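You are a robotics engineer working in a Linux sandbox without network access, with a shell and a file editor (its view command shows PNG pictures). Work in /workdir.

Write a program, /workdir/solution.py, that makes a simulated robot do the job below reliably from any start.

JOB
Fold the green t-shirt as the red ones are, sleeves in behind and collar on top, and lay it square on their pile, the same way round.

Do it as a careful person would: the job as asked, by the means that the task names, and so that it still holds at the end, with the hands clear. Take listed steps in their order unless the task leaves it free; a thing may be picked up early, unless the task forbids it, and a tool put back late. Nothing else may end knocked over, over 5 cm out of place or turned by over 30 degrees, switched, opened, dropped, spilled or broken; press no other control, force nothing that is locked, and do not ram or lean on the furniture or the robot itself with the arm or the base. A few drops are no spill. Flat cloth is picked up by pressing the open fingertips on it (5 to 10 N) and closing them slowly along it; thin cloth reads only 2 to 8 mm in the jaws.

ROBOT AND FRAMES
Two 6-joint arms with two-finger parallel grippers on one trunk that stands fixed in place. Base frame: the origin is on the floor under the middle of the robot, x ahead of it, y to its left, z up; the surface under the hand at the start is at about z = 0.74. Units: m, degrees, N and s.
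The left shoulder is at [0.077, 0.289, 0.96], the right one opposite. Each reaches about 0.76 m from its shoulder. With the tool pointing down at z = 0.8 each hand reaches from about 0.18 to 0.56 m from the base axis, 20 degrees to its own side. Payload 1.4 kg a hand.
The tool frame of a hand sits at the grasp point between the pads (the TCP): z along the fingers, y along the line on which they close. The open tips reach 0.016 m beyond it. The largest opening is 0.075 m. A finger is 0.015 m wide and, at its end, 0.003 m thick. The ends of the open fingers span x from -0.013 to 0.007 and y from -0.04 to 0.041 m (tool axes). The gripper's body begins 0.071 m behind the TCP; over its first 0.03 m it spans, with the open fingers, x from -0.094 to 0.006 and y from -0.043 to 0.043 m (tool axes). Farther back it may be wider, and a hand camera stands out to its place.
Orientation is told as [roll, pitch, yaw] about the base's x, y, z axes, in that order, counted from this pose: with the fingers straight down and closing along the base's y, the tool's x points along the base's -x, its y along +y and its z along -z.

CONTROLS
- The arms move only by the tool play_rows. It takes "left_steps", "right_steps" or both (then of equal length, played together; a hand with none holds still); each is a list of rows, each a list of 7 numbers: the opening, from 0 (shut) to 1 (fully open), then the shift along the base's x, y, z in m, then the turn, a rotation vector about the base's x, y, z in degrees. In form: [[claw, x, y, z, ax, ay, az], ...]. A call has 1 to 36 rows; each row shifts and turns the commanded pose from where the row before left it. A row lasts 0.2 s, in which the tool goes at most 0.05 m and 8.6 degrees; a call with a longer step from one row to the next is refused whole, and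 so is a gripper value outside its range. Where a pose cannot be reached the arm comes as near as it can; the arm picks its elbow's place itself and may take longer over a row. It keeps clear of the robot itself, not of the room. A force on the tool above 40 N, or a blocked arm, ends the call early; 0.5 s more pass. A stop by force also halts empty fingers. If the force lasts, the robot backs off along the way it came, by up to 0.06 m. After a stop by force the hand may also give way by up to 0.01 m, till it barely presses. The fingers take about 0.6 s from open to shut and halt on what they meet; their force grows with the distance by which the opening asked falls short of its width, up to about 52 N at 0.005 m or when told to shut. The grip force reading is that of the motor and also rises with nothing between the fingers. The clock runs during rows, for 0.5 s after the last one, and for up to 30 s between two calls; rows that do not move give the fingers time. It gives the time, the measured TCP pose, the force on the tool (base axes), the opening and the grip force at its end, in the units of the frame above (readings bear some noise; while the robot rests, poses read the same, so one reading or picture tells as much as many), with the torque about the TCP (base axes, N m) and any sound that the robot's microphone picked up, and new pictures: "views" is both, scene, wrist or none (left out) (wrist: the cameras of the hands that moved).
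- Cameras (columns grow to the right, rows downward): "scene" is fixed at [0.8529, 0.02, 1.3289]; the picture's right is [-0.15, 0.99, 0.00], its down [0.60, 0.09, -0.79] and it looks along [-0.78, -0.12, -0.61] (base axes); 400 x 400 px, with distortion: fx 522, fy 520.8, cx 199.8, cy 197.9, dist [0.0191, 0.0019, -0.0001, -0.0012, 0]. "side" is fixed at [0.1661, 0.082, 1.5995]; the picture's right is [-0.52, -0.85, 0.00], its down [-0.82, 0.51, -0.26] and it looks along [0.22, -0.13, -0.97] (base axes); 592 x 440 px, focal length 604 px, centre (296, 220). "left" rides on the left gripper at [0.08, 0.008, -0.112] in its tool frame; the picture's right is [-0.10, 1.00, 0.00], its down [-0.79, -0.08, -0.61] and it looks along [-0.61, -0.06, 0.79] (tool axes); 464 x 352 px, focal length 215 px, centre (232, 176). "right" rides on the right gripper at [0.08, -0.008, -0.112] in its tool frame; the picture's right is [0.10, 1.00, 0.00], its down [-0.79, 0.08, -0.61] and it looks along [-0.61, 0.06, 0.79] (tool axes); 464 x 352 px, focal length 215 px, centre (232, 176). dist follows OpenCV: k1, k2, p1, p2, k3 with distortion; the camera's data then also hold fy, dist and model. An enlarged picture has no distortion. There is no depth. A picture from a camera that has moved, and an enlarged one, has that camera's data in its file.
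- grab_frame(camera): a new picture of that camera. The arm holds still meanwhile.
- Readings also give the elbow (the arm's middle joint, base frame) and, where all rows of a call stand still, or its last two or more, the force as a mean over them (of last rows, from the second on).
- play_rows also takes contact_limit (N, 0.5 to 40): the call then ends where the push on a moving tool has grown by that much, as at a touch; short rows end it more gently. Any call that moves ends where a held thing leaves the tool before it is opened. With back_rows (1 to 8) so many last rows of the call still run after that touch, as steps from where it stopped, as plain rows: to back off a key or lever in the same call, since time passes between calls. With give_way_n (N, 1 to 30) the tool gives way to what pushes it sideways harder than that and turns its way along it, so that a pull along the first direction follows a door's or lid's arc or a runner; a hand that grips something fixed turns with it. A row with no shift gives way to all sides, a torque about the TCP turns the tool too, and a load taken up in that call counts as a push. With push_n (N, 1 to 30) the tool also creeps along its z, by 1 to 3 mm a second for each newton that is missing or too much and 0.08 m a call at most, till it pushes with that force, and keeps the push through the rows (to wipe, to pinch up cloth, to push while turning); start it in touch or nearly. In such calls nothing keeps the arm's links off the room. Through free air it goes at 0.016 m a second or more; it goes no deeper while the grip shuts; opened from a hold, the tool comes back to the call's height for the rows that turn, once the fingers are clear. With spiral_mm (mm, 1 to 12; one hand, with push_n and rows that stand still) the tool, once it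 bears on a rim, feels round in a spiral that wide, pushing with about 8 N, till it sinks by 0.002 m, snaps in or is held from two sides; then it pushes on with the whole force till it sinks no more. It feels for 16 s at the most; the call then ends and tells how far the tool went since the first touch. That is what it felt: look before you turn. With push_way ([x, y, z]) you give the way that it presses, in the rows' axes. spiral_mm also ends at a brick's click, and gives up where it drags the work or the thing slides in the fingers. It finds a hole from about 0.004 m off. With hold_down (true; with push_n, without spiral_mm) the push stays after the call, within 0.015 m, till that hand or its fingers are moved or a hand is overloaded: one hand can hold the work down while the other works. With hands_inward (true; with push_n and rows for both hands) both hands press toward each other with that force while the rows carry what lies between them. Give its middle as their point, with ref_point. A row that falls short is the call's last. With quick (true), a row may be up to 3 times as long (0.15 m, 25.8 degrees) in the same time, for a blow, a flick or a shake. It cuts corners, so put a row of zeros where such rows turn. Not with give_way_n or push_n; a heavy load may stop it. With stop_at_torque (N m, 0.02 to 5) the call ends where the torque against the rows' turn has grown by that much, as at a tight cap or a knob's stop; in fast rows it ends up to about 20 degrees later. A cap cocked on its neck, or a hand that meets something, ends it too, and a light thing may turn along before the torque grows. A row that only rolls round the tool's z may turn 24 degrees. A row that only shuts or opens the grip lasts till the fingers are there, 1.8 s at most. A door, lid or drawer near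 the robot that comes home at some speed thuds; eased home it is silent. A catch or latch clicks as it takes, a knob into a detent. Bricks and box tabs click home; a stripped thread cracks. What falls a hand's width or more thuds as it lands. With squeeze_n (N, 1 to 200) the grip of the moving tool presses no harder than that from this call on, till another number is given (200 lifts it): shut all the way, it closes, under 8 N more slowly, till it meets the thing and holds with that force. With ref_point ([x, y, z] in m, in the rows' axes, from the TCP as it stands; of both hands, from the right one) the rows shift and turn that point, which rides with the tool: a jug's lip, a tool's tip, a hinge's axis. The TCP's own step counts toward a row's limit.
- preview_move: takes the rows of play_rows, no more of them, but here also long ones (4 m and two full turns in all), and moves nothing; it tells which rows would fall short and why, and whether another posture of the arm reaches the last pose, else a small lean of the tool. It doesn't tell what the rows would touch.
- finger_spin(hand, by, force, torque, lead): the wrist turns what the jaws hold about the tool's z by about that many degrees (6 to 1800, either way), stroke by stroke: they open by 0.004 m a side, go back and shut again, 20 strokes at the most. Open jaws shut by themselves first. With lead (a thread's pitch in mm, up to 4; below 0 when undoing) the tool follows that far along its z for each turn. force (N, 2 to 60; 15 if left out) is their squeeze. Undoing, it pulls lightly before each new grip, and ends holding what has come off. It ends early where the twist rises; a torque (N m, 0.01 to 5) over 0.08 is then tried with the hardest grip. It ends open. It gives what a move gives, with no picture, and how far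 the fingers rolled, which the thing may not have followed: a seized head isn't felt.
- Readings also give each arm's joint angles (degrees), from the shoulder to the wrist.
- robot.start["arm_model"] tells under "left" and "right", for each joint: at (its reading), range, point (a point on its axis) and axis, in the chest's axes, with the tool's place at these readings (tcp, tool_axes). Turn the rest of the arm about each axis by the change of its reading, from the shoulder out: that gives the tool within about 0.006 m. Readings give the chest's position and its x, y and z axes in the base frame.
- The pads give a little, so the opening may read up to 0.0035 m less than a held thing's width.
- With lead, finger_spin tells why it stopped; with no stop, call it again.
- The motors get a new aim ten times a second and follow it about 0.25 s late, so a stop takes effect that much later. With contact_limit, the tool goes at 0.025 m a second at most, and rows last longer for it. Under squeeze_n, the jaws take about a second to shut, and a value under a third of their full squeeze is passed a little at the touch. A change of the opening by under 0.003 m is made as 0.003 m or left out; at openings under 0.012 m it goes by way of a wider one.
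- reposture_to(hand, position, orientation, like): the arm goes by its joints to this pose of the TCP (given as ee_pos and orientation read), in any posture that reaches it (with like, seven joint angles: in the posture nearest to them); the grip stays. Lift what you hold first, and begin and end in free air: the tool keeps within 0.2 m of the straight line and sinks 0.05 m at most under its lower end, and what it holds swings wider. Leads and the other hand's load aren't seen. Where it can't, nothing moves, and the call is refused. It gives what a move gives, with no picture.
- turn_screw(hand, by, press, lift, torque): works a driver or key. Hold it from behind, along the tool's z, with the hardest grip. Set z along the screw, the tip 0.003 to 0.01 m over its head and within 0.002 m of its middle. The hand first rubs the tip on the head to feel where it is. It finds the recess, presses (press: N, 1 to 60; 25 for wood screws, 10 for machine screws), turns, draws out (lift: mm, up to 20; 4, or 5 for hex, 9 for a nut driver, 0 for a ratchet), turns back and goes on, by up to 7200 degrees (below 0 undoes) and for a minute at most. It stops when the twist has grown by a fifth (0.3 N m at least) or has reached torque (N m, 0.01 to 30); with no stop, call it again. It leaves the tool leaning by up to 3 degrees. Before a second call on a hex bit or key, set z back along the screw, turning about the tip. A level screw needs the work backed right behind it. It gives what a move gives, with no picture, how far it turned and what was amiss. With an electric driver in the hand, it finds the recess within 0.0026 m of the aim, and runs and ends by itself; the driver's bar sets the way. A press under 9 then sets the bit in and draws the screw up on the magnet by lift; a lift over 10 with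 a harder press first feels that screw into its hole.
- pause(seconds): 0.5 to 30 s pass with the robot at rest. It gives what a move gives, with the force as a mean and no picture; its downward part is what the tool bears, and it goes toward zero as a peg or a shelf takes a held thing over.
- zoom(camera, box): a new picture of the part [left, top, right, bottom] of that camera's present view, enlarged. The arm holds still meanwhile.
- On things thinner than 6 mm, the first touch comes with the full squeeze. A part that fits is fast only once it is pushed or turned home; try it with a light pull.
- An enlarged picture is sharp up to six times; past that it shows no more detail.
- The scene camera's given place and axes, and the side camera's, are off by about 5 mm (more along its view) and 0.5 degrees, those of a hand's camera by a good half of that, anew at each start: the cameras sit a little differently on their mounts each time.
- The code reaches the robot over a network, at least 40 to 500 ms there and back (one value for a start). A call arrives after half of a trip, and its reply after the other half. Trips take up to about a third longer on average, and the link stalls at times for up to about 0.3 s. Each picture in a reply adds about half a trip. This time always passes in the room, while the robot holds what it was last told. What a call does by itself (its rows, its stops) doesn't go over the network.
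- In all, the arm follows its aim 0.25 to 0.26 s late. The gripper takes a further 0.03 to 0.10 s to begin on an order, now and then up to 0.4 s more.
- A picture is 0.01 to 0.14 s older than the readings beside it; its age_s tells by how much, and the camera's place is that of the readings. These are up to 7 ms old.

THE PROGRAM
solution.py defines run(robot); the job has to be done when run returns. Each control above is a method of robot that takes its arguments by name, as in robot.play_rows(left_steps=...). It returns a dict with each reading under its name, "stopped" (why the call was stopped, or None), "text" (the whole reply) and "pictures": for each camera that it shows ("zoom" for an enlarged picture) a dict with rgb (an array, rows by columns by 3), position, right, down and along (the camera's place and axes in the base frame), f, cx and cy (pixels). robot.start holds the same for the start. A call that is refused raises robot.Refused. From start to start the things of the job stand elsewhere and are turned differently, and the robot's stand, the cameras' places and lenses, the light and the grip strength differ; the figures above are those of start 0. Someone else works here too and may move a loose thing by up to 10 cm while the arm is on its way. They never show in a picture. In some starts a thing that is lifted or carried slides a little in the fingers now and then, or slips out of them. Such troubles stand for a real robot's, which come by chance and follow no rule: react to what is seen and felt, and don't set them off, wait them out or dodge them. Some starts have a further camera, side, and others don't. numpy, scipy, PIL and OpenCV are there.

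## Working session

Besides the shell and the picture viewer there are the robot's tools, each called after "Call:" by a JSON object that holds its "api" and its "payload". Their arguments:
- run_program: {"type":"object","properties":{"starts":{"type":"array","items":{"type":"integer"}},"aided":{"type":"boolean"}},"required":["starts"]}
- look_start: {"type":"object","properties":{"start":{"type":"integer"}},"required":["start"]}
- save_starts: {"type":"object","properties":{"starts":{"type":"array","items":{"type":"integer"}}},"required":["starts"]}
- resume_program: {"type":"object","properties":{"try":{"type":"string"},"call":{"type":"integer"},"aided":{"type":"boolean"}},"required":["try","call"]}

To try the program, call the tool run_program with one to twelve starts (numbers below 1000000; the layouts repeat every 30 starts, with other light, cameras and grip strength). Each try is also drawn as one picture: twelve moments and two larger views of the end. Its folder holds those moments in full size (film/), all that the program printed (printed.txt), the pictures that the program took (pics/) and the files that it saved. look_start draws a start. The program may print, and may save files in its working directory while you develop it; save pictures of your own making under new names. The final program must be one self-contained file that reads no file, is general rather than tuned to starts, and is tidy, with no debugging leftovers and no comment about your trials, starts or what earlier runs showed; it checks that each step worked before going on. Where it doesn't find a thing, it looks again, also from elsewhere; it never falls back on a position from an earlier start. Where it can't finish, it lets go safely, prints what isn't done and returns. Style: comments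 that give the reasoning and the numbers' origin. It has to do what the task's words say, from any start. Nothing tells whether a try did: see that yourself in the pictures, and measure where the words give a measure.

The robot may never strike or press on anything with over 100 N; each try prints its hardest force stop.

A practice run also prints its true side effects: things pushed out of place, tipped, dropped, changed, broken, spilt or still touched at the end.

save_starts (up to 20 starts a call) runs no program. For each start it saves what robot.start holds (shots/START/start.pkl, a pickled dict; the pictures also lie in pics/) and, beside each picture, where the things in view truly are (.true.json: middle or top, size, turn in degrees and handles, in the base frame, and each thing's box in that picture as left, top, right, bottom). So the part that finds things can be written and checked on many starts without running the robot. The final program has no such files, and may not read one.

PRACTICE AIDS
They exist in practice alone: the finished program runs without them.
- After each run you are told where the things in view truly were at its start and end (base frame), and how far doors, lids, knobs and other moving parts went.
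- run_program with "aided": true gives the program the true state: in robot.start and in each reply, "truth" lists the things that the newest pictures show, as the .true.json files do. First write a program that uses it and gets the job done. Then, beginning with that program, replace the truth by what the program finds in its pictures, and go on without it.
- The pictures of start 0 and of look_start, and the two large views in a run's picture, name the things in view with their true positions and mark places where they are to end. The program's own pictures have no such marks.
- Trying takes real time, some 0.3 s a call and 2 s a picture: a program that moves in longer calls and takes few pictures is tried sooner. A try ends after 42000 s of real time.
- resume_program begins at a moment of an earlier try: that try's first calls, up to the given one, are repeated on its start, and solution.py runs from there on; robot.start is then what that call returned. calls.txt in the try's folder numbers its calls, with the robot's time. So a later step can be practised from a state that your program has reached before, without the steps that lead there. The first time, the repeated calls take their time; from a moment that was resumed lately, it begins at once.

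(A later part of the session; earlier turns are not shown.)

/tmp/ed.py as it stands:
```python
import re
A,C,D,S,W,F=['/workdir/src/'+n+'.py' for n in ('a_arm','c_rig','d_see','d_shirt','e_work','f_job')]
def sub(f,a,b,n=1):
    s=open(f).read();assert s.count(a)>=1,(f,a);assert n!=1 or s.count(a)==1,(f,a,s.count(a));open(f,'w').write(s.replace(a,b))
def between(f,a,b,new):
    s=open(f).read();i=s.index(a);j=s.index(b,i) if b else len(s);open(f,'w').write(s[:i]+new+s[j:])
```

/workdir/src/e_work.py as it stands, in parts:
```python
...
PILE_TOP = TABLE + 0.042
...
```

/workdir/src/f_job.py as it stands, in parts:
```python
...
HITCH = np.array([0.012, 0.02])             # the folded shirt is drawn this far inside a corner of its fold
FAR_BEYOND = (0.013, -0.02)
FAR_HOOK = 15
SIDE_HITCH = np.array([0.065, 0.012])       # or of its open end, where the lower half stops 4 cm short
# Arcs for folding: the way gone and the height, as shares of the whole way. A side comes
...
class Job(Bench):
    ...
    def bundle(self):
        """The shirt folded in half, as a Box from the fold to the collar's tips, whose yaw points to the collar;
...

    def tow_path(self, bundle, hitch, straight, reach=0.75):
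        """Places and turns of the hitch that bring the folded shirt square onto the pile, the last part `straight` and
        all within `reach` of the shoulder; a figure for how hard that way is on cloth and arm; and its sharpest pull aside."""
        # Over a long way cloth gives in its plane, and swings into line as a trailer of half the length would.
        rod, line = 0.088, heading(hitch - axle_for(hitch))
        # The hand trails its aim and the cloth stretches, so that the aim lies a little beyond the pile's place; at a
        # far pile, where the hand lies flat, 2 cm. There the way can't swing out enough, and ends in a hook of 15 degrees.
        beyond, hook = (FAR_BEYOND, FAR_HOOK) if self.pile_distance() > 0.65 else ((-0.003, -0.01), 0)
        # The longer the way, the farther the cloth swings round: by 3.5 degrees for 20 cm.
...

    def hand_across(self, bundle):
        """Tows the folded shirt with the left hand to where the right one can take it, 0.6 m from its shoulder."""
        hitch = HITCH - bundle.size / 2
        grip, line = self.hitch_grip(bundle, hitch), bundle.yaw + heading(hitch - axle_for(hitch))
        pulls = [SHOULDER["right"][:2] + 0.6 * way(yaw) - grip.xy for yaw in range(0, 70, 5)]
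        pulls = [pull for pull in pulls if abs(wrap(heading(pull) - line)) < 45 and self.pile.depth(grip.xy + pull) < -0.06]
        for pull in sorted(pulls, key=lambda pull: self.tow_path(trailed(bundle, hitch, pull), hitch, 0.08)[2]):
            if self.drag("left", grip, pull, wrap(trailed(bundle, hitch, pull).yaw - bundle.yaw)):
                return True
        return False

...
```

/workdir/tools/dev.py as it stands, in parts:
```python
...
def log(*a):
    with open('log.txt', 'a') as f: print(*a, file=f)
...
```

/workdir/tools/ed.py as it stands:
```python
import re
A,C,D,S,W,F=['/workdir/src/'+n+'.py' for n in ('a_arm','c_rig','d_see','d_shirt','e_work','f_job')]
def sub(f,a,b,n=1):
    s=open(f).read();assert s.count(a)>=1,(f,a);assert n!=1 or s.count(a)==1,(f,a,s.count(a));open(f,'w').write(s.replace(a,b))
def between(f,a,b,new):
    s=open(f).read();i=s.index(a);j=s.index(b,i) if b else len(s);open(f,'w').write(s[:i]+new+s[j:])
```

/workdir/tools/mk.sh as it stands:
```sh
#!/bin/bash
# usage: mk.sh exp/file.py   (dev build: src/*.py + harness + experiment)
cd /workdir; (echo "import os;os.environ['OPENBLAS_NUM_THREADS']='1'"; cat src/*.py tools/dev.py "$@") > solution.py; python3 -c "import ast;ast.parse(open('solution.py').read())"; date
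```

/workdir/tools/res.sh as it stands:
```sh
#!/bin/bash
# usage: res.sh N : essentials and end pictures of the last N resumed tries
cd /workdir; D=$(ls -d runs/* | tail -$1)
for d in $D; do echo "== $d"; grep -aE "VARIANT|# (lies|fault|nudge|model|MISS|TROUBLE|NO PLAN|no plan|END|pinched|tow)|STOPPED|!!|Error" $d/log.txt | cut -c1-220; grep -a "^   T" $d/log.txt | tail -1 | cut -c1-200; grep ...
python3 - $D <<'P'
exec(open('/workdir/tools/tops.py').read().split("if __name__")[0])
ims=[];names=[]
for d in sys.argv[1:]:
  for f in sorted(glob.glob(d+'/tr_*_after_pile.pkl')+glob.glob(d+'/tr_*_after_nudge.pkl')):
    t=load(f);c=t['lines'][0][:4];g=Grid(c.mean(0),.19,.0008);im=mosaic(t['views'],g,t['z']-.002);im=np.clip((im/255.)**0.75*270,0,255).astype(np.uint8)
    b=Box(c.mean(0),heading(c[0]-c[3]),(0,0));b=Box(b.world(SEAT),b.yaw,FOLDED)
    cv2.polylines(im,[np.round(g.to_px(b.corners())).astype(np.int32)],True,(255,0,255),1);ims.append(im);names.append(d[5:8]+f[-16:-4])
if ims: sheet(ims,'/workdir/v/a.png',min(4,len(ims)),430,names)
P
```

View /workdir/v/a.png

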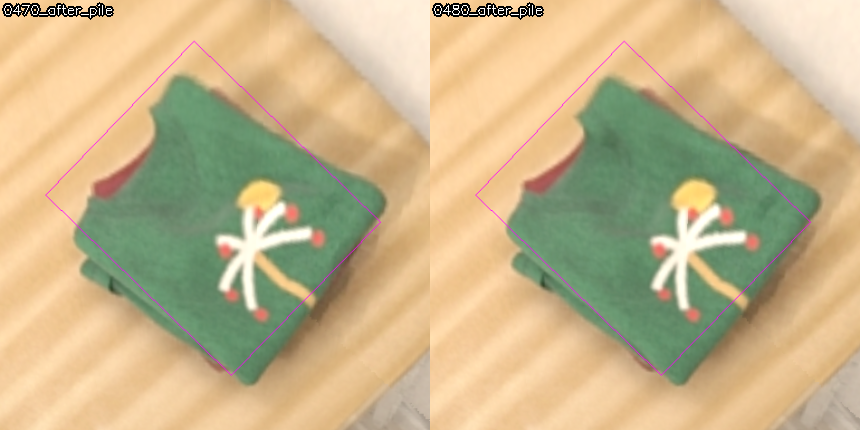

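```bash
cd /workdir
cat exp/r1.py > exp/r3.py; cat >> exp/r3.py <<'E'
GRIPTURN=90;REACHES=None
_hg=Job.hitch_grip
def hg(self,bundle,hitch,stray=15):
    g=_hg(self,bundle,hitch,stray)
    if self.top.z<PILE_TOP: g.yaw=bundle.yaw+GRIPTURN
    return g
Job.hitch_grip=hg
_tp=Job.tow_path
def tp(self,bundle,hitch,straight,reach=.75):
    p=_tp(self,bundle,hitch,straight,min(reach,REACHES or 1))
    return p
Job.tow_path=tp
E
grep -n "class Grip" -A22 src/e_work.py
cat > data/queue.txt <<'E'
STATE='l25.pkl';STEPS=2;SNAPCAM='scene';FAR_HOOK=0;FAR_BEYOND=(0.008,-0.008);GRIPTURN=135;HITCH=np.array([.017,.017])
STATE='l25.pkl';STEPS=2;SNAPCAM='scene';FAR_HOOK=0;FAR_BEYOND=(0.008,-0.008);GRIPTURN=45;HITCH=np.array([.017,.017])
STATE='l25.pkl';STEPS=2;SNAPCAM='scene';FAR_HOOK=0;FAR_BEYOND=(0.005,-0.002);GRIPTURN=0;HITCH=np.array([.03,.014]);REACHES=.745
E
tools/mk.sh exp/r3.py
```

```text
287:class Grip:
288-    """A place to pinch, with the fingers closing across `yaw` or up to `stray` off that.
289-    `strict` says how bad it is if the wrist can't turn all the way with the cloth."""
290-
291-    def __init__(self, xy, yaw, stray=90, z=TABLE, opening=OPENING, strict=0.5, tilt=0, least=0.001):
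292-        self.xy, self.yaw, self.stray, self.z, self.opening, self.strict, self.tilt = xy, yaw, stray, z, opening, strict, tilt
293-        self.least = least
294-        self.wrist = 180 if tilt else WRIST_TURN + 5
295-
296-
297-class Spot:
298-    """A grip with the hand's stance over it."""
299-
300-    def __init__(self, rig, hand, grip, yaw, tilt, cost):
301-        self.rig, self.hand, self.grip, self.xy, self.yaw, self.tilt, self.cost = rig, hand, grip, grip.xy, yaw, tilt, cost
302-
303-    def above(self, height):
304-        """The posture with the tips' lower corner (10 mm off their middle) so high above the point."""
305-        p = at(self.xy, self.grip.z + height + 0.01 * math.sin(math.radians(self.tilt)))
306-        most = self.tilt if height <= 0.02 else self.tilt + 12
307-        return self.rig.least_tilt(self.hand, p, lambda tilt: stance(self.yaw, tilt * way(self.yaw)), self.tilt, most)[1]
308-
309-    def possible(self):
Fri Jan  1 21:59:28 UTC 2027
```

Call:
{"api": "resume_program", "payload": {"try": "033_start325", "call": 243, "aided": true}}

```text
start 325: the program ran to its end; ended at 287 s after 27 calls; force stops 0; side effects: none; picture: runs/049_start325/film.png
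truly, at the start (base frame, m): green t-shirt middle [0.554, 0.125, 0.767], its own corners (two of the hem, then the upper outer ends) [[0.485, 0.178, 0.742], [0.516, 0.15, 0.742], [0.625, 0.127, 0.741], [0.474, 0.132, 0.751]], the middle of its top edge [0.483, 0.186, 0.743], 24% lying open
truly, at the end (base frame, m): green t-shirt middle [0.81, -0.176, 0.795], its own corners (two of the hem, then the upper outer ends) [[0.862, -0.094, 0.788], [0.88, -0.17, 0.792], [0.794, -0.144, 0.79], [0.856, -0.204, 0.794]], the middle of its top edge [0.893, -0.106, 0.785], 27% lying open
```

Call:
{"api": "resume_program", "payload": {"try": "033_start325", "call": 243, "aided": true}}

```text
start 325: the program ran to its end; ended at 312 s after 50 calls; force stops 0; side effects: none; picture: runs/050_start325/film.png
truly, at the start (base frame, m): green t-shirt middle [0.554, 0.125, 0.767], its own corners (two of the hem, then the upper outer ends) [[0.485, 0.178, 0.742], [0.516, 0.15, 0.742], [0.625, 0.127, 0.741], [0.474, 0.132, 0.751]], the middle of its top edge [0.483, 0.186, 0.743], 24% lying open
truly, at the end (base frame, m): green t-shirt middle [0.509, 0.107, 0.756], its own corners (two of the hem, then the upper outer ends) [[0.6, 0.26, 0.762], [0.574, 0.278, 0.741], [0.591, 0.127, 0.744], [0.486, 0.062, 0.78]], the middle of its top edge [0.446, -0.075, 0.742], 31% lying open
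```

Call:
{"api": "resume_program", "payload": {"try": "033_start325", "call": 243, "aided": true}}

```text
start 325: the program ran to its end; ended at 301 s after 36 calls; force stops 0; side effects: none; picture: runs/051_start325/film.png
truly, at the start (base frame, m): green t-shirt middle [0.554, 0.125, 0.767], its own corners (two of the hem, then the upper outer ends) [[0.485, 0.178, 0.742], [0.516, 0.15, 0.742], [0.625, 0.127, 0.741], [0.474, 0.132, 0.751]], the middle of its top edge [0.483, 0.186, 0.743], 24% lying open
truly, at the end (base frame, m): green t-shirt middle [0.793, -0.182, 0.796], its own corners (two of the hem, then the upper outer ends) [[0.825, -0.093, 0.79], [0.857, -0.162, 0.789], [0.769, -0.151, 0.788], [0.843, -0.198, 0.794]], the middle of its top edge [0.834, -0.122, 0.817], 26% lying open
```

```bash
cd /workdir; tools/res.sh 3 | sed 's/tow \[[-0-9, ]*\]/tow/'
```

```text
== runs/049_start325
   # VARIANT STATE='l25.pkl';STEPS=2;SNAPCAM='scene';FAR_HOOK=0;FAR_BEYOND=(0.008,-0.008);GRIPTURN=135;HITCH=np.array([.017,.017])
   # tow -688 40 0.77
   # pinched {'right': (array([0.513, 0.089, 0.748]), array([0.517, 0.083]), 35, 28.0, 0.0074)}
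   # lies [ 0.004 -0.017] -8.2 [0.208 0.177] askew 0.035 out 0.029 fill 0.98 chest [-0.039 -0.015] creases 2.8
   # fault isn't square on the pile
   # END isn't square on the pile
   T {'own_corners': [[0.862, -0.094, 0.788], [0.88, -0.17, 0.792], [0.794, -0.144, 0.79], [0.856, -0.204, 0.794]], 'neck': [0.893, -0.106, 0.785], 'top_z': 0.827}
   R top [0.807, -0.156] -44.0	   R low [0.811, -0.147] -46.0	   R top [0.807, -0.157] -44.0
== runs/050_start325
   # VARIANT STATE='l25.pkl';STEPS=2;SNAPCAM='scene';FAR_HOOK=0;FAR_BEYOND=(0.008,-0.008);GRIPTURN=45;HITCH=np.array([.017,.017])
   # tow -688 40 0.77
   # tow -683 43 0.77
   # tow -678 40 0.76
   # tow -678 45 0.77
   # tow -673 43 0.76
   # tow -671 49 0.77
   # tow -668 45 0.76
   # tow -664 53 0.77
   # tow -663 40 0.75
   # tow -661 49 0.76
   # tow -658 43 0.75
   # tow -656 57 0.77
   # tow -654 53 0.76
   # tow -653 45 0.75
   # tow -646 57 0.76
   # tow -646 49 0.75
   # tow -639 53 0.75
   # tow -631 57 0.75
   # no plan [0.517 0.083]
   # pinched {'left': (array([0.519, 0.083, 0.748]), array([0.517, 0.083]), -70, 4.0, 0.0069)}
   # tow -684 41 0.77
   # tow -675 47 0.77
   # tow -674 41 0.76
   # tow -667 51 0.77
   # tow -665 47 0.76
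   # tow -659 55 0.77
   # tow -659 41 0.75
   # tow -657 51 0.76
   # tow -653 63 0.77
   # tow -650 47 0.75
   # tow -649 55 0.76
   # tow -647 65 0.77
   # tow -643 63 0.76
   # tow -642 51 0.75
   # tow -637 65 0.76
   # tow -634 55 0.75
   # tow -628 63 0.75
   # tow -622 65 0.75
   # no plan [0.548 0.054]
   # pinched {'left': (array([0.442, 0.235, 0.748]), array([0.446, 0.236]), -60, 0.0, 0.0073)}
   # TROUBLE the shirt's other end can't be taken
   # END isn't folded and on the pile
   T {'own_corners': [[0.6, 0.26, 0.762], [0.574, 0.278, 0.741], [0.591, 0.127, 0.744], [0.486, 0.062, 0.78]], 'neck': [0.446, -0.075, 0.742], 'top_z': 0.788}
   R top [0.807, -0.156] -44.0	   R low [0.811, -0.147] -46.0	   R low [0.811, -0.147] -46.0
== runs/051_start325
   # VARIANT STATE='l25.pkl';STEPS=2;SNAPCAM='scene';FAR_HOOK=0;FAR_BEYOND=(0.005,-0.002);GRIPTURN=0;HITCH=np.array([.03,.014]);REACHES=.745
   # tow -665 36 0.74
   # pinched {'right': (array([0.519, 0.097, 0.748]), array([0.525, 0.093]), 65, 33.0, 0.0072)}
   # lies [-0.003 -0.008] 5.8 [0.224 0.188] askew 0.022 out 0.018 fill 0.92 chest [-0.041 -0.017] creases 1.4
   # fault sticks out
   # nudge [-0.082  0.08 ] [-0.008  0.02 ] expect [-0.004  0.001] -1.3
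   # pinched {'right': (array([ 0.645, -0.188,  0.742]), array([ 0.683, -0.183]), -9, 39.0, 0.0)}
   # TROUBLE the fingers missed the cloth
   # END sticks out
   T {'own_corners': [[0.825, -0.093, 0.79], [0.857, -0.162, 0.789], [0.769, -0.151, 0.788], [0.843, -0.198, 0.794]], 'neck': [0.834, -0.122, 0.817], 'top_z': 0.84}
   R top [0.807, -0.156] -44.0	   R low [0.811, -0.147] -46.0	   R top [0.811, -0.161] -41.0
```

View /workdir/v/a.png

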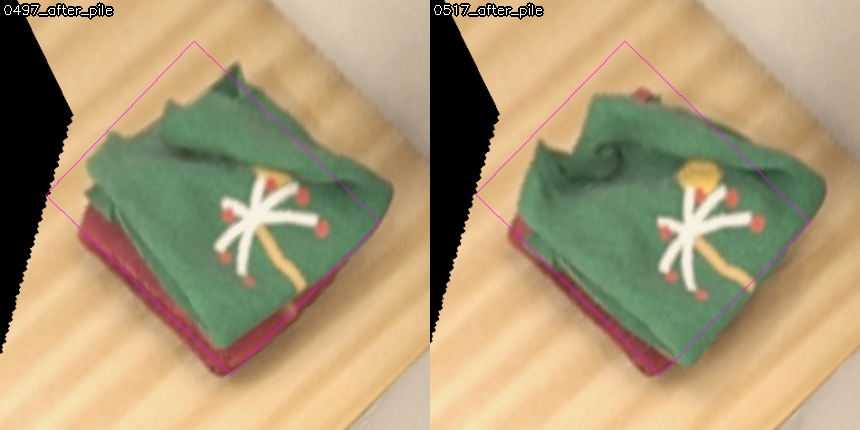

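```bash
cd /workdir
cat > data/queue.txt <<'E'
STATE='l25.pkl';STEPS=2;SNAPCAM='scene';FAR_HOOK=0;FAR_BEYOND=(0.008,-0.008);GRIPTURN=108
E
sed -n 1,140p src/e_work.py
```

```text
# ---------------------------------------------------------------- the work place

# Postures for the first look round: high, low and far, with the wrist turned
# each way, so that every joint's offset shows. They keep within 0.47 m of the
# robot's middle, since walls aren't known yet, and the hands 0.25 m apart.
LOOK_ROUND = np.array([
    [22, 10, 89, 79, 90, 6], [18, 24, 80, 70, 90, 30], [4, 10, 70, 85, 70, 100], [4, 30, 60, 86, 90, 110],
    [-10, 25, 70, 80, 65, 90], [-22, 8, 88, 82, 90, 35], [0, -11, 91, 80, 90, 0], [8, 40, 56, 60, 90, 0],
    [15, 22, 94, 60, 100, -35], [20, 10, 70, 85, 110, -70], [10, 20, 65, 85, 120, -90], [10, 30, 60, 86, 90, -110],
    [-15, 23, 76, 72, 90, -40], [20, 5, 88, 84, 90, 20]], float)
PRESS = 7           # N on the cloth, the middle of what the task names
HOVER = 0.08        # the fingertips travel this high, clear of a heap
OPENING = 0.4       # 30 mm, which gathers a small fold and not a bunch
UPRIGHT = (0, 0)
PILE_TOP = TABLE + 0.042
PILE_FACE = TABLE + 0.032    # the height at which the upper shirt is widest
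# Ways to leave the cloth, row by row: the share of the drawing off, and the rise. The jaws open in the first two.
LIFT_OFF = [(0, 0.001), (0, 0.002), (0.15, 0.004), (0.6, 0.012), (1, 0.035), (1, 0.07), (1, 0.11)]
STROKE = [(0, 0), (0, 0), (0.1, 0), (0.55, -0.002), (1, -0.002), (1.45, 0), (1.85, 0.006), (2.15, 0.03), (2.15, 0.07), (2.15, 0.11)]


class Outlooks:
    """The postures from which a hand can look at the table, to choose from."""

    def __init__(self, rig, hand, sample):
        self.rig, self.hand, shapes = rig, hand, []
        for out, z in itertools.product((0.2, 0.28, 0.36, 0.44, 0.52), (0.92, 0.99, 1.06, 1.13)):
            q = rig.reach(hand, at(SHOULDER[hand] + [out, 0, 0], z), 0)
            wrists = [(90, 0), (90, 45), (90, -45), (90, 90), (90, -90), (65, 90), (115, -90), (45, 90), (135, -90)]
            shapes += [np.r_[0, q[1:4], wrist] for wrist in wrists if q is not None]
        p0, R0 = forward(hand, sample.q)
        poses = [forward(hand, q) for q in shapes]
        C = np.array([p + R @ R0.T @ (sample.C - p0) for p, R in poses]) - SHOULDER[hand]
        R = np.array([R @ R0.T @ sample.R for _, R in poses])
        swings = np.arange(-90, 71, 10)
        self.q = np.vstack([np.add(shapes, [swing, 0, 0, 0, 0, 0]) for swing in swings])
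        self.C = np.vstack([C @ rz(-SIDE[hand] * swing).T for swing in swings]) + SHOULDER[hand]
        self.R = np.vstack([rz(-SIDE[hand] * swing) @ R for swing in swings])
        self.K = sample.K
        self.free = cv2.erode(cv2.fillPoly(np.ones_like(sample.free), [View.GRIPPER], 0), disc(14), borderValue=0)

    def best(self, xy, have, other):
        """The posture that adds most to how well the points are seen, and how well that is."""
        sight = np.c_[xy, np.full(len(xy), TABLE)] - self.C[:, None]
        h = sight @ self.R @ self.K.T
        u, v = np.moveaxis((h[..., :2] / np.maximum(h[..., 2:], 0.01)).astype(int), -1, 0)
        well = self.free[v.clip(0, len(self.free) - 1), u.clip(0, self.free.shape[1] - 1)] * (h[..., 2] > 0)
        well = np.maximum(have, well * (0.5 + 0.5 / (1 + 2 * (sight[..., :2]**2).sum(2) / sight[..., 2]**2)))
        travel = np.abs(self.q - self.rig.aim[self.hand]).max(1)
        for k in np.argsort(travel / 3000 - well.mean(1)):
            if self.rig.allowed(self.hand, self.q[k]) and gap({self.hand: self.q[k], OTHER[self.hand]: other}) > 0.1:
                return self.q[k], well[k]
        raise Trouble("no place to look from")


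class Bench:
    """The robot at its table: looking, pinching and carrying."""

    def __init__(self, robot):
        self.rig = Rig(robot)
        self.misses = 0     # pinches in a row that have failed

    def look_round(self):
        """Calibrates the arms and finds the table, the pile and the shirt."""
        rig = self.rig
        rig.reset(dict.fromkeys(HANDS, LOOK_ROUND[0]))
        views = []
        for q in LOOK_ROUND:
            rig.move({hand: [q] for hand in HANDS}, 0.45, dict.fromkeys(HANDS, OPENING), rest=1)
            views += [rig.view(hand) for hand in HANDS]
        count = rig.calibrate(views + [rig.view(name) for name in ("scene", "side") if name in rig.robot.start["pictures"]])
        # Pictures that are placed rightly share many hundreds of features.
        if count < 100:
            raise Trouble("the pictures don't fit together")
        self.size_up(views)
        # The look round keeps close to the robot, and may miss the table's end beyond the pile.
        self.outlooks = {hand: Outlooks(rig, hand, next(v for v in views if v.camera == hand)) for hand in HANDS}
        table, pile = self.table, self.pile
        beyond = Box(pile.centre, 0, (0.45, 0.55)) if pile else Box(table.centre, table.yaw, table.size + 0.3)
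        views += self.views_of(area(beyond, 0.08), HANDS)
        self.size_up(views)
        if self.pile is None:
            raise Trouble("the pile of red shirts is nowhere to be seen")
        corners = self.table.corners()
        low, high = np.maximum(corners.min(0) - 0.1, (-0.1, -0.95)), np.minimum(corners.max(0) + 0.1, (0.95, 0.8))
        self.grid = Grid((low + high) / 2, (high - low) / 2, 0.003)
        self.top = TopView(views, self.grid, slant=1)
        trace("room", count, rig.shift, vars(self.table), vars(self.pile), views=views, x=rig.calibration.x, table=self.table, pile=self.pile)

    def size_up(self, views):
        rig = self.rig
        self.table = find_table(views)
        self.pile = find_pile(views, Grid((0.5, 0), (0.6, 1), 0.004), PILE_FACE)
        rig.block, rig.walls = self.pile and (self.pile, PILE_TOP), []
        # A wall may stand at any side of the table but those which the parked arms are close to.
        arms = np.array([chain(hand, PARKED)[0][:, :2] for hand in HANDS])
        for k in range(4):
            normal = way(self.table.yaw + 90 * k)
            point = self.table.centre - normal * self.table.size[k % 2] / 2
            if ((arms - point) @ normal).min() > 0.2:
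                rig.walls.append((point, normal))

    def touch_table(self, hands):
        """Pictures leave the fingertips' height some millimetres in doubt; a touch settles it."""
        rig, spots = self.rig, {}
        xy = self.grid.xy[::8, ::8].reshape(-1, 2).astype(float)
        room = np.minimum(self.table.depth(xy), -self.pile.depth(xy))
        room = np.minimum(room, norm(xy - self.top.outline.mean(0)) - 0.17)
        for hand in hands:
            merit = np.minimum(room, 0.12) - 0.3 * norm(xy - SHOULDER[hand][:2] - [0.33, -0.08 * SIDE[hand]])
            for k in np.argsort(-merit)[:40:4]:
                grip = Grip(xy[k], heading(xy[k] - SHOULDER[hand][:2]), 30)
                found = self.plan({hand: grip}, {hand: [(at(xy[k], TABLE + HOVER), 0, UPRIGHT)]})
                if found and room[k] > 0.03:
                    spots.update(found)
                    break
        if len(spots) == 2 and gap({hand: spot.above(0) for hand, spot in spots.items()}) < 0.06:
            for hand in hands:
                self.touch_table([hand])
        elif spots:
            rig.travel({**self.idle(), **{hand: spot.above(HOVER) for hand, spot in spots.items()}})
            rig.move({hand: [spot.above(0.025)] for hand, spot in spots.items()})
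            rig.move({hand: [spot.above(-0.018)] for hand, spot in spots.items()}, 0.025, rest=1)
            for hand, spot in spots.items():
                miss = rig.tip(hand)[2] - rig.tip(hand, spot.above(0))[2]
                trace("touch", hand, spot.xy, spot.tilt, miss)
                rig.shift[hand][2] -= np.clip(miss, -0.015, 0.015)
            rig.move({hand: [spot.above(HOVER)] for hand, spot in spots.items()}, 0.35)

    def views_of(self, xy, hands):
        """Pictures from where the points xy are seen best."""
        rig, views, well = self.rig, [], np.zeros(len(xy))
        for _ in range(3):
            postures = dict(rig.aim, **{hand: PARKED for hand in hands})
            for hand in sorted(hands, key=lambda hand: norm(xy.mean(0) - SHOULDER[hand][:2])):
                postures[hand], well = self.outlooks[hand].best(xy, well, postures[OTHER[hand]])
            rig.travel({hand: postures[hand] for hand in hands}, dict.fromkeys(hands, OPENING), rest=1)
            views += [rig.view(hand) for hand in hands]
```

```bash
cd /workdir; sed -n 140,320p src/e_work.py
```

```text
            views += [rig.view(hand) for hand in hands]
            if (well > 0).mean() > 0.95:
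                break
        return views

    def look(self, xy, hands=HANDS, z=TABLE + 0.003, tag="look", whole=True):
        """A top view of the shirt, which is expected about the points xy."""
        return self.take_in(self.views_of(xy[self.table.depth(xy) > -0.05], hands), z, tag, whole)

    def take_in(self, views, z, tag="look", whole=True):
        """Makes a top view at the height z. With `whole`, the hands go on to where the shirt's outline leaves their pictures."""
        top = TopView(views, self.grid, z)
        if whole and top.area < 0.005:
            views += self.views_of(area(self.table, 0.12), HANDS)
            top = TopView(views, self.grid, z)
        if whole and len(top.unseen()) > 4:
            views += self.views_of(np.vstack([top.unseen()[::3], top.rim[::12]]), HANDS)
            top = TopView(views, self.grid, z)
        trace(tag, len(views), round(top.area, 4), views=views, outline=top.outline, z=z, tips={h: self.rig.tip(h) for h in HANDS}, lines=[self.pile.corners()[[0, 1, 2, 3, 0]]])
        self.top = top
        return top

    def spots(self, hand, grip):
        """The ways in which a hand can stand for a grip, best first. The tilt is across the
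        closing line, so that both tips lie on the cloth; beyond 40 degrees the camera would too."""
        out, found = heading(grip.xy - SHOULDER[hand][:2]), []
        turns = np.linspace(-grip.stray, grip.stray, 2 * math.ceil(grip.stray / 15) + 1)
        for turn, half in itertools.product(turns, (-180, 0, 180)):
            yaw = out + wrap(grip.yaw + turn - out, 180) + half
            if abs(yaw - out) > grip.wrist or grip.tilt and abs(wrap(yaw - grip.yaw)) > 90:
                continue
            tilt, _ = self.rig.least_tilt(hand, at(grip.xy, grip.z + 0.02),
                                          lambda tilt: stance(yaw, tilt * way(yaw)), grip.tilt, 40)
            if tilt is not None:
                spot = Spot(self.rig, hand, grip, yaw, tilt + 2 * (tilt > grip.tilt), abs(turn) + tilt)
                found += [spot] * spot.possible()
        return sorted(found, key=lambda spot: spot.cost)

    def route(self, spot, stations):
        """Postures for stations, each a point, a turn since the pinch and a lean."""
        return [self.rig.reach(spot.hand, point, spot.yaw + turn, lean) for point, turn, lean in stations]

    def idle(self):
        """Where each arm waits while the other works: swung aside, unless it holds something."""
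        rig, aside = self.rig, [PARKED - [swing, 0, 0, 0, 0, 0] for swing in (35, 20)]
        return {hand: rig.aim[hand] if rig.holds(hand) else next((q for q in aside if rig.allowed(hand, q)), PARKED)
                for hand in HANDS}

    def plan(self, grips, stations):
        """Spots for the grips from which the hands can go through their stations, or None."""
        options = []
        for hand, grip in grips.items():
            if self.table.depth(grip.xy) < 0.012:
                return None
            options.append([])
            for spot in self.spots(hand, grip)[:14]:
                route = self.route(spot, stations[hand])
                if any(q is None for q in route):
                    continue
                point, turn, _ = stations[hand][-1]
                twist = max(0, abs(spot.yaw + turn - heading(point - SHOULDER[hand])) - WRIST_TURN)
                options[-1].append((spot.cost + grip.strict * twist, spot, [spot.above(HOVER), spot.above(0), *route]))
        for choice in sorted(itertools.product(*options), key=lambda choice: sum(cost for cost, _, _ in choice))[:80]:
            routes = {spot.hand: route for _, spot, route in choice}
            over = {**self.idle(), **{hand: route[0] for hand, route in routes.items()}}
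            if gap(over) > CLEAR and self.rig.keep_clear(routes, over):
                return {spot.hand: spot for _, spot, _ in choice}
        return None

    def hover(self, spots):
        """Goes over the spots and moves them to where the hands' own cameras now show the cloth."""
        rig = self.rig
        rig.travel({**self.idle(), **{hand: spot.above(HOVER) for hand, spot in spots.items()}},
                   {hand: spot.grip.opening for hand, spot in spots.items()}, rest=1)
        views = {hand: rig.view(hand) for hand in spots}
        drifts = {hand: self.top.drift(views[hand], spot.xy) for hand, spot in spots.items()}
        trace("hover", drifts, {h: rig.lag(h) for h in spots}, views=list(views.values()), marks=[s.xy for s in spots.values()], outline=self.top.outline)
        for hand, (shift, differs) in drifts.items():
            # With the hand far off its aim, the way down could end in a blow.
            if not rig.arrives(hand):
                raise Trouble("a hand doesn't get over the cloth")
            # From so close by, the edges of a thick fold or a heap seem some centimetres out of
            # place. If a second look from above found the cloth there again, that is the reason.
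            thick, unlike = self.top.z > TABLE + 0.01, max(norm(shift) / 0.025, differs / 0.12)
            if unlike > 1 + 0.6 * thick + self.misses:
                raise Miss("the cloth isn't where it was seen")
            if unlike < 1 and not thick:
                spots[hand] = spots[hand].moved(shift)

    def pinch(self, spots):
        """Presses the open fingertips on the cloth and closes them slowly along it."""
        rig, rows = self.rig, {}
        self.hover(spots)
        for hand, spot in spots.items():
            # The last steps are short, since a touch at more than 3 cm/s is a knock.
            rows[hand] = [spot.above(height) for height in (0.05, 0.028, 0.015, 0.007, 0.002, -0.002)]
            push = strain(hand, rows[hand][-1], [0, 0, -PRESS])
            rows[hand] += [rows[hand][-1] + share * push for share in [0.2, 0.5, *np.linspace(0.75, 1.1, 7)]]
        closing = np.r_[[1] * 9, 0.75, 0.5, 0.25, 0, 0, 0]
        rig.play(rows, {hand: closing * spot.grip.opening for hand, spot in spots.items()})
        trace("pinched", {h: (rig.tip(h), s.xy, round(s.yaw), float(s.tilt), float(rig.width(h))) for h, s in spots.items()})
        # Over 15 mm is more than all the shirt's layers, so that something else is in the jaws.
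        if not all(spot.grip.least <= rig.width(hand) < 0.015 for hand, spot in spots.items()):
            heights = (0, 0, 0.002, 0.006, 0.02, 0.05, HOVER)
            rig.play({hand: [spot.above(height) for height in heights] for hand, spot in spots.items()},
                     {hand: spot.grip.opening for hand, spot in spots.items()})
            raise Miss("the fingers missed the cloth")

    def carry(self, spots, stations, speed):
        self.rig.move({hand: self.route(spot, stations[hand]) for hand, spot in spots.items()}, speed)

    def let_go(self, spots, stations, away, stroking=()):
        """Opens at the last station, then draws the fingers off by `away` and up.
        Hands that are `stroking` first go on low, which draws the cloth flat."""
        ways = {hand: STROKE if hand in stroking else LIFT_OFF for hand in spots}
        rows, most = {}, max(map(len, ways.values()))
        for hand, spot in spots.items():
            point, turn, lean = stations[hand][-1]
            rows[hand] = [self.rig.aim[hand]]
            for share, rise in (ways[hand] + ways[hand][-1:] * most)[:most]:
                # The drawing off is given up where it would take the hand out of its room.
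                fits = [q for q in self.route(spot, [(point + at(away * share * k, rise), turn, lean) for k in (1, 0)])
                        if q is not None and np.abs(q - rows[hand][-1]).max() < 22]
                rows[hand].append(fits[0] if fits else rows[hand][-1])
        # The last two rows are left out if the rising hands would come too close to each other.
        lifts = [{hand: route[1:count + 1] for hand, route in rows.items()} for count in (most, most - 1, most - 2)]
        self.rig.play(next(filter(self.rig.keep_clear, lifts), lifts[-1]),
                      {hand: spot.grip.opening for hand, spot in spots.items()})
        if any(self.rig.tip(hand)[2] < stations[hand][-1][0][2] + 0.02 for hand in spots):
            self.stand_back()

    def stand_back(self):
        """Sets down whatever is held and parks both arms, however they were left.
        A move that is refused doesn't keep the others from being made."""
        rig = self.rig
        drops = {hand: min(0, TABLE + 0.09 - rig.tip(hand)[2]) for hand in HANDS if rig.holds(hand)}
        with suppress(rig.robot.Refused):
            if drops:
                rig.shove(drops)
        with suppress(rig.robot.Refused):
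            rig.shove(dict.fromkeys(HANDS, 0.005), 0.6)
            rig.shove({hand: max(0, TABLE + 0.16 - rig.tip(hand)[2]) for hand in HANDS})
        for hand in sorted(HANDS, key=lambda hand: -rig.tip(hand)[2]):
            with suppress(rig.robot.Refused):
                rig.reset({hand: PARKED})


class Grip:
    """A place to pinch, with the fingers closing across `yaw` or up to `stray` off that.
    `strict` says how bad it is if the wrist can't turn all the way with the cloth."""

    def __init__(self, xy, yaw, stray=90, z=TABLE, opening=OPENING, strict=0.5, tilt=0, least=0.001):
        self.xy, self.yaw, self.stray, self.z, self.opening, self.strict, self.tilt = xy, yaw, stray, z, opening, strict, tilt
        self.least = least
        self.wrist = 180 if tilt else WRIST_TURN + 5


class Spot:
    """A grip with the hand's stance over it."""

    def __init__(self, rig, hand, grip, yaw, tilt, cost):
        self.rig, self.hand, self.grip, self.xy, self.yaw, self.tilt, self.cost = rig, hand, grip, grip.xy, yaw, tilt, cost

    def above(self, height):
        """The posture with the tips' lower corner (10 mm off their middle) so high above the point."""
        p = at(self.xy, self.grip.z + height + 0.01 * math.sin(math.radians(self.tilt)))
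        most = self.tilt if height <= 0.02 else self.tilt + 12
        return self.rig.least_tilt(self.hand, p, lambda tilt: stance(self.yaw, tilt * way(self.yaw)), self.tilt, most)[1]

    def possible(self):
        return all(self.above(height) is not None for height in (0, -0.02, 0.02, 0.028, 0.05, HOVER))

    def moved(self, shift):
        """This spot shifted, as far as the arm can follow."""
        for share, more in itertools.product((1, 0.5), (0, 5)):
            spot = Spot(self.rig, self.hand, self.grip, self.yaw, self.tilt + more, self.cost)
            spot.xy = self.xy + share * shift
            if spot.possible():
                return spot
        return self
```

Call:
{"api": "resume_program", "payload": {"try": "033_start325", "call": 243, "aided": true}}

```text
start 325: the program ran to its end; ended at 288 s after 27 calls; force stops 0; side effects: none; picture: runs/052_start325/film.png
truly, at the start (base frame, m): green t-shirt middle [0.554, 0.125, 0.767], its own corners (two of the hem, then the upper outer ends) [[0.485, 0.178, 0.742], [0.516, 0.15, 0.742], [0.625, 0.127, 0.741], [0.474, 0.132, 0.751]], the middle of its top edge [0.483, 0.186, 0.743], 24% lying open
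truly, at the end (base frame, m): green t-shirt middle [0.78, -0.169, 0.794], its own corners (two of the hem, then the upper outer ends) [[0.81, -0.074, 0.791], [0.844, -0.141, 0.79], [0.755, -0.137, 0.788], [0.827, -0.187, 0.793]], the middle of its top edge [0.849, -0.082, 0.785], 27% lying open
```

```bash
cd /workdir; tools/res.sh 1 | sed 's/tow \[[-0-9, ]*\]/tow/'
```

```text
== runs/052_start325
   # VARIANT STATE='l25.pkl';STEPS=2;SNAPCAM='scene';FAR_HOOK=0;FAR_BEYOND=(0.008,-0.008);GRIPTURN=108
   # tow -686 42 0.77
   # tow -680 45 0.77
   # tow -676 42 0.76
   # tow -674 47 0.77
   # tow -670 45 0.76
   # tow -668 51 0.77
   # tow -664 47 0.76
   # tow -661 42 0.75
   # pinched {'right': (array([0.511, 0.087, 0.749]), array([0.512, 0.079]), -7, 36.0, 0.0081)}
   # lies [-0.005  0.012] 9.5 [0.22  0.196] askew 0.035 out 0.011 fill 0.96 chest [-0.042 -0.013] creases 0.0
   # fault isn't square on the pile
   # END isn't square on the pile
   T {'own_corners': [[0.81, -0.074, 0.791], [0.844, -0.141, 0.79], [0.755, -0.137, 0.788], [0.827, -0.187, 0.793]], 'neck': [0.849, -0.082, 0.785], 'top_z': 0.841}
   R top [0.807, -0.156] -44.0	   R low [0.811, -0.147] -46.0	   R top [0.807, -0.157] -44.0
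```

View /workdir/v/a.png

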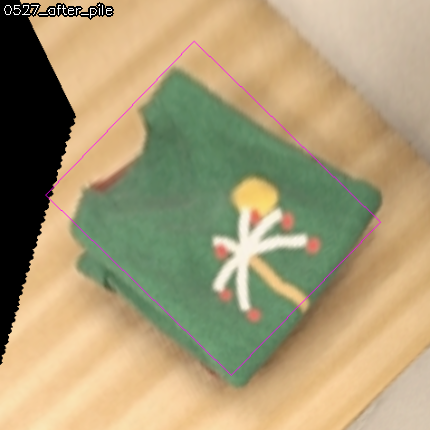

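```bash
cd /workdir
python3 - <<'P'
exec(open('/workdir/tools/ed.py').read())
old=open('/workdir/old/src_033/f_job.py').read();new=open(F).read()
def part(s,a,b): return s[s.index(a):s.index(b)]
new=new.replace(part(new,'    def tow_path','    def hand_across'),part(old,'    def tow_path','    def hand_across'))
new=new.replace('FAR_BEYOND = (0.013, -0.02)\nFAR_HOOK = 15\n','')
open(F,'w').write(new)
P
diff -r old/src_033 src | grep -c '^[<>]'
python3 - <<'P'
import glob,re
for d in sorted(glob.glob('/workdir/runs/02[4-9]_*')+glob.glob('/workdir/runs/03[02]_*')):
    try: L=open(d+'/log.txt',errors='ignore').read().splitlines()
    except: continue
    L=[l for l in L if re.search(r'# (lies|nudge|pinched|MISS|fault)',l)]
    for i,l in enumerate(L):
        if '# nudge' in l:
            before=[x for x in L[:i] if '# lies' in x][-1:]
            after=[x for x in L[i:] if '# lies' in x][:1]
            f=lambda x:re.sub(r'\s+',' ',x[0].split('lies')[1].split('out')[0]) if x else '-'
            p=L[i+1] if i+1<len(L) else ''
            m=re.findall(r'\), (-?\d+), ([\d.]+), ([\d.]+)\)',p)
            z=re.findall(r'array\(\[([^\]]*)\]',p)
            print(d[14:],'|',f(before),'|',re.sub(r'\s+',' ',l.split('nudge')[1].split('expect')[0]),'|',m,z[0].split(',')[2] if z else p[:40],'|',f(after))
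P
```

```text
40
024_start90 |  [-0.011 0.012] 5.9 [0.212 0.184] askew 0.029  |  [ 0.094 -0.072] [ 0.004 -0.025]  | [('-84', '0.0', '0.005')]   0.783 |  [-0.007 0.006] 2.5 [0.212 0.191] askew 0.02 
024_start90 |  [-0.007 0.006] 2.5 [0.212 0.191] askew 0.02  |  [ 0.094 -0.075] [ 0.004 -0.012]  | [('-88', '0.0', '0.005')]   0.782 |  [ 0.004 -0.001] 2.1 [0.21 0.192] askew 0.018 
024_start97 |  [-0.001 0.015] 4.9 [0.216 0.183] askew 0.028  |  [ 0.096 -0.072] [-0. -0.016]  | [('-84', '14.0', '0.0054')]   0.789 |  [0.004 0.011] 1.8 [0.213 0.184] askew 0.017 
026_start122 |  [ 0.012 -0.02 ] -6.4 [0.209 0.182] askew 0.033  |  [-0.093 0.071] [-0.02 -0.004]  | [('-95', '15.0', '0.0085')]   0.789 |  [-0. -0.016] -1.4 [0.215 0.183] askew 0.019 
026_start124 |  [ 0.009 -0.018] -9.4 [0.21 0.189] askew 0.033  |  [-0.093 0.075] [-0.025 -0.012]  | [('-98', '0.0', '0.0076')]   0.791 |  [-0.006 -0.014] -1.6 [0.218 0.189] askew 0.018 
026_start125 |  [ 0.01 -0.012] -5.0 [0.221 0.186] askew 0.02  |  [-0.099 0.073] [-0.016 -0.004]  | [('-95', '0.0', '0.0067')]   0.79  |  [ 0.003 -0.009] -2.4 [0.226 0.188] askew 0.011 
026_start129 |  [-0.001 -0.009] -6.3 [0.212 0.19 ] askew 0.024  |  [0.094 0.075] [-0.004 0.02 ]  | [('-95', '0.0', '0.0051')]   0.783 |  [0.011 0.005] -0.3 [0.214 0.19 ] askew 0.015 
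026_start132 |  [-0. -0.011] -8.3 [0.205 0.187] askew 0.031  |  [0.09 0.073] [-0.004 0.025]  | [('-96', '0.0', '0.0059')]   0.785 |  [ 0.009 -0.002] -5.7 [0.203 0.196] askew 0.029 
026_start132 |  [ 0.009 -0.002] -5.7 [0.203 0.196] askew 0.029  |  [-0.089 0.078] [-0.016 -0.008]  | [('-94', '0.0', '0.0076')]   0.788 |  [ 0.003 -0.003] -3.2 [0.207 0.197] askew 0.018 
026_start141 |  [ 0. -0.002] 3.9 [0.211 0.191] askew 0.02  |  [0.094 0.075] [ 0.008 -0.004]  | [('-86', '0.0', '0.0046')]   0.783 |  [0.01 0. ] -2.6 [0.212 0.191] askew 0.018 
026_start149 |  [ 0.002 -0.018] -5.1 [0.211 0.185] askew 0.026  |  [0.093 0.072] [-0.004 0.016]  | [('-95', '0.0', '0.0029')]   0.786 |  [ 0.002 -0.015] -2.5 [0.21 0.184] askew 0.019 
027_start152 |  [ 0.006 -0.019] -7.6 [0.213 0.188] askew 0.032  |  [-0.095 0.074] [-0.02 -0.008]  | [('-97', '13.0', '0.0065')]   0.788 |  [-0.004 -0.016] -1.8 [0.219 0.188] askew 0.018 
027_start60 |  [-0.006 0.006] 6.7 [0.204 0.197] askew 0.035  |  [ 0.09 -0.079] [-0. -0.025]  | [('-83', '0.0', '0.004')]   0.785 |  [-0.005 -0. ] 2.0 [0.201 0.199] askew 0.026 
028_start136 |  [-0.014 0.009] 9.5 [0.229 0.188] askew 0.036  |  [-0.102 -0.074] [-0.016 -0.004]  | [('-4', '42.0', '0.0073')]   0.788 |  [-0.025 0.01 ] 5.1 [0.229 0.185] askew 0.038 
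029_start180 |  [-0.009 0.002] 5.7 [0.204 0.189] askew 0.035  |  [0.042 0.083] [ 0.02 -0. ]  | [('7', '0.0', '0.0041')]   0.786 |  [-0. 0.007] 3.9 [0.206 0.187] askew 0.022 
029_start180 |  [-0. 0.007] 3.9 [0.206 0.187] askew 0.022  |  [ 0.043 -0.082] [-0. -0.016]  | [('5', '0.0', '0.0041')]   0.787 |  [0.001 0.002] 2.8 [0.204 0.195] askew 0.02 
029_start181 |  [-0.003 -0.006] -4.4 [0.21 0.193] askew 0.024  |  [ 0.045 -0.085] [ 0.012 -0. ]  | [('-4', '0.0', '0.004')]   0.79  |  [ 0.001 -0.007] -0.6 [0.211 0.191] askew 0.013 
029_start182 |  [ 0.003 -0.02 ] -7.1 [0.205 0.184] askew 0.033  |  [0.042 0.08 ] [-0.008 0.025]  | [('-5', '40.0', '0.0054')]   0.791 |  [ 0.003 -0.007] -0.8 [0.2 0.189] askew 0.017 
029_start187 |  [-0.008 -0.018] -7.0 [0.203 0.18 ] askew 0.037  |  [0.042 0.078] [-0. 0.029]  | [('-7', '0.0', '0.0052')]   0.788 |  [-0.005 0.001] -2.0 [0.205 0.185] askew 0.024 
029_start187 |  [-0.005 0.001] -2.0 [0.205 0.185] askew 0.024  |  [ 0.043 -0.08 ] [ 0.012 -0.008]  | [('-2', '4.0', '0.0052')]   0.79  |  [-0.001 -0.002] -0.8 [0.209 0.183] askew 0.016 
029_start209 |  [-0.01 -0.007] 1.8 [0.208 0.188] askew 0.027  |  [0.044 0.082] [0.012 0.008]  | [('2', '0.0', '0.0067')]   0.787 |  [0.004 0. ] -2.3 [0.211 0.195] askew 0.013 
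029_start209 |  [-0.012 -0.01 ] -0.2 [0.211 0.185] askew 0.026  |  [0.045 0.08 ] [0.012 0.016]  | [('1', '0.0', '0.0065')]   0.787 |  [0.001 0.006] -2.6 [0.214 0.189] askew 0.015 
029_start250 |  [ 0. -0.01] -7.8 [0.215 0.2 ] askew 0.026  |  [0.048 0.088] [0.004 0.02 ]  | [('-53', '0.0', '0.0062')]   0.79  |  [ 0.003 -0.003] -2.0 [0.219 0.206] askew 0.013 
030_start184 |  [0.009 0.006] 7.4 [0.227 0.187] askew 0.026  |  [ 0.048 -0.081] [-0.012 -0.016]  | [('9', '37.0', '0.0042')]   0.793 |  [ 0.013 -0.003] 2.7 [0.226 0.191] askew 0.013 
030_start207 |  [-0.003 -0.002] 3.1 [0.206 0.193] askew 0.026  |  [0.038 0.084] [0.012 0.004]  | [('4', '14.0', '0.0062')]   0.786 |  [0. 0.015] 1.4 [0.199 0.203] askew 0.028 
030_start207 |  [0. 0.015] 1.4 [0.199 0.203] askew 0.028  |  [ 0.035 -0.089] [ 0.004 -0.02 ]  | [('-27', '42.0', '0.0074')]   0.785 |  [0.002 0.005] 1.6 [0.196 0.199] askew 0.024 
030_start212 |  [ 0.01 -0.018] -2.4 [0.225 0.191] askew 0.021  |  [0.047 0.084] [-0.004 0.012]  | [('-2', '41.0', '0.004')]   0.791 |  [ 0.007 -0.005] 2.2 [0.219 0.195] askew 0.011 
030_start226 |  [-0.008 0.016] 10.2 [0.23 0.193] askew 0.04  |  [-0.103 -0.076] [-0.025 -0.008]  | [('-4', '42.0', '0.0067')]   0.788 |  [-0.028 0.011] 0.3 [0.225 0.192] askew 0.037 
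032_start256 |  [ 0.012 -0. ] 13.8 [0.211 0.18 ] askew 0.039  |  [-0.093 0.07 ] [-0.02 0.029]  | [('-30', '34.0', '0.0038')]   0.771 |  [-0.002 0.013] 14.1 [0.209 0.191] askew 0.044 
032_start256 |  [ 0.016 -0.022] 4.7 [0.205 0.187] askew 0.03  |  [-0.091 0.073] [-0.016 0.012]  | [('-29', '40.0', '0.0053')]   0.777 |  [ 0.01 -0.017] 5.9 [0.207 0.188] askew 0.025 
032_start256 |  [ 0.01 -0.017] 5.9 [0.207 0.188] askew 0.025  |  [-0.092 0.074] [-0.012 0.016]  | [('-27', '36.0', '0.0055')]   0.78  |  [ 0.01 -0.011] 7.0 [0.207 0.189] askew 0.027 
032_start256 |  [ 0.01 -0.011] 7.0 [0.207 0.189] askew 0.027  |  [-0.092 0.074] [-0.012 0.02 ]  | [('-26', '33.0', '0.0062')]   0.78  |  [ 0.007 -0.001] 5.6 [0.212 0.192] askew 0.019 
032_start267 |  [-0.01 -0.007] -0.0 [0.207 0.19 ] askew 0.027  |  [0.039 0.083] [0.012 0.012]  | []    # lies [-0.008 -0.008] -0.3 [0.209 0. |  [-0.008 -0.008] -0.3 [0.209 0.192] askew 0.025 
032_start286 |  [ 0.013 -0.01 ] 3.7 [0.214 0.185] askew 0.02  |  [-0.095 0.072] [-0.012 0.008]  | [('-25', '34.0', '0.0049')]   0.784 |  [ 0.005 -0.004] 6.0 [0.205 0.187] askew 0.024 
032_start286 |  [ 0.005 -0.004] 6.0 [0.205 0.187] askew 0.024  |  [-0.091 0.074] [-0.008 0.016]  | [('-38', '39.0', '0.007')]   0.79  |  [-0.001 0.004] 5.0 [0.204 0.189] askew 0.028 
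032_start286 |  [-0.001 0.004] 5.0 [0.204 0.189] askew 0.028  |  [-0.09 0.075] [-0.004 0.008]  | [('-39', '37.0', '0.0068')]   0.786 |  [-0.005 0.011] 5.7 [0.204 0.193] askew 0.034 
032_start376 |  [ 0.021 -0.003] 7.2 [0.219 0.198] askew 0.033  |  [-0.098 0.079] [-0.016 0.016]  | [('-37', '39.0', '0.0046')]   0.758 |  [0.004 0.015] 13.0 [0.211 0.205] askew 0.047 
032_start376 |  [0.004 0.015] 13.0 [0.211 0.205] askew 0.047  |  [-0.094 0.083] [-0.012 0.02 ]  | [('-31', '28.0', '0.0')]   0.748 |  [0.006 0.014] 10.9 [0.209 0.209] askew 0.045 
032_start376 |  [0.006 0.014] 10.9 [0.209 0.209] askew 0.045  |  [-0.093 0.085] [-0.008 0.016]  | [('-33', '31.0', '0.0')]   0.752 |  [0.006 0.015] 12.5 [0.211 0.207] askew 0.047 
032_start376 |  [0.006 0.015] 12.5 [0.211 0.207] askew 0.047  |  [-0.093 0.084] [-0.012 0.02 ]  | [('-32', '31.0', '0.0019')]   0.754 |  [-0.013 0.028] 13.8 [0.202 0.219] askew 0.067 
032_start406 |  [ 0.018 -0.011] 3.9 [0.222 0.191] askew 0.022  |  [-0.099 0.075] [-0.016 0.008]  | [('-26', '34.0', '0.006')]   0.785 |  [ 0.009 -0.001] 5.0 [0.222 0.193] askew 0.015 
032_start436 |  [ 0.009 -0.004] 8.4 [0.215 0.191] askew 0.025  |  [-0.096 0.075] [-0.012 0.02 ]  | [('-37', '36.0', '0.0062')]   0.785 |  [0.003 0.002] 4.1 [0.214 0.193] askew 0.018 
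```

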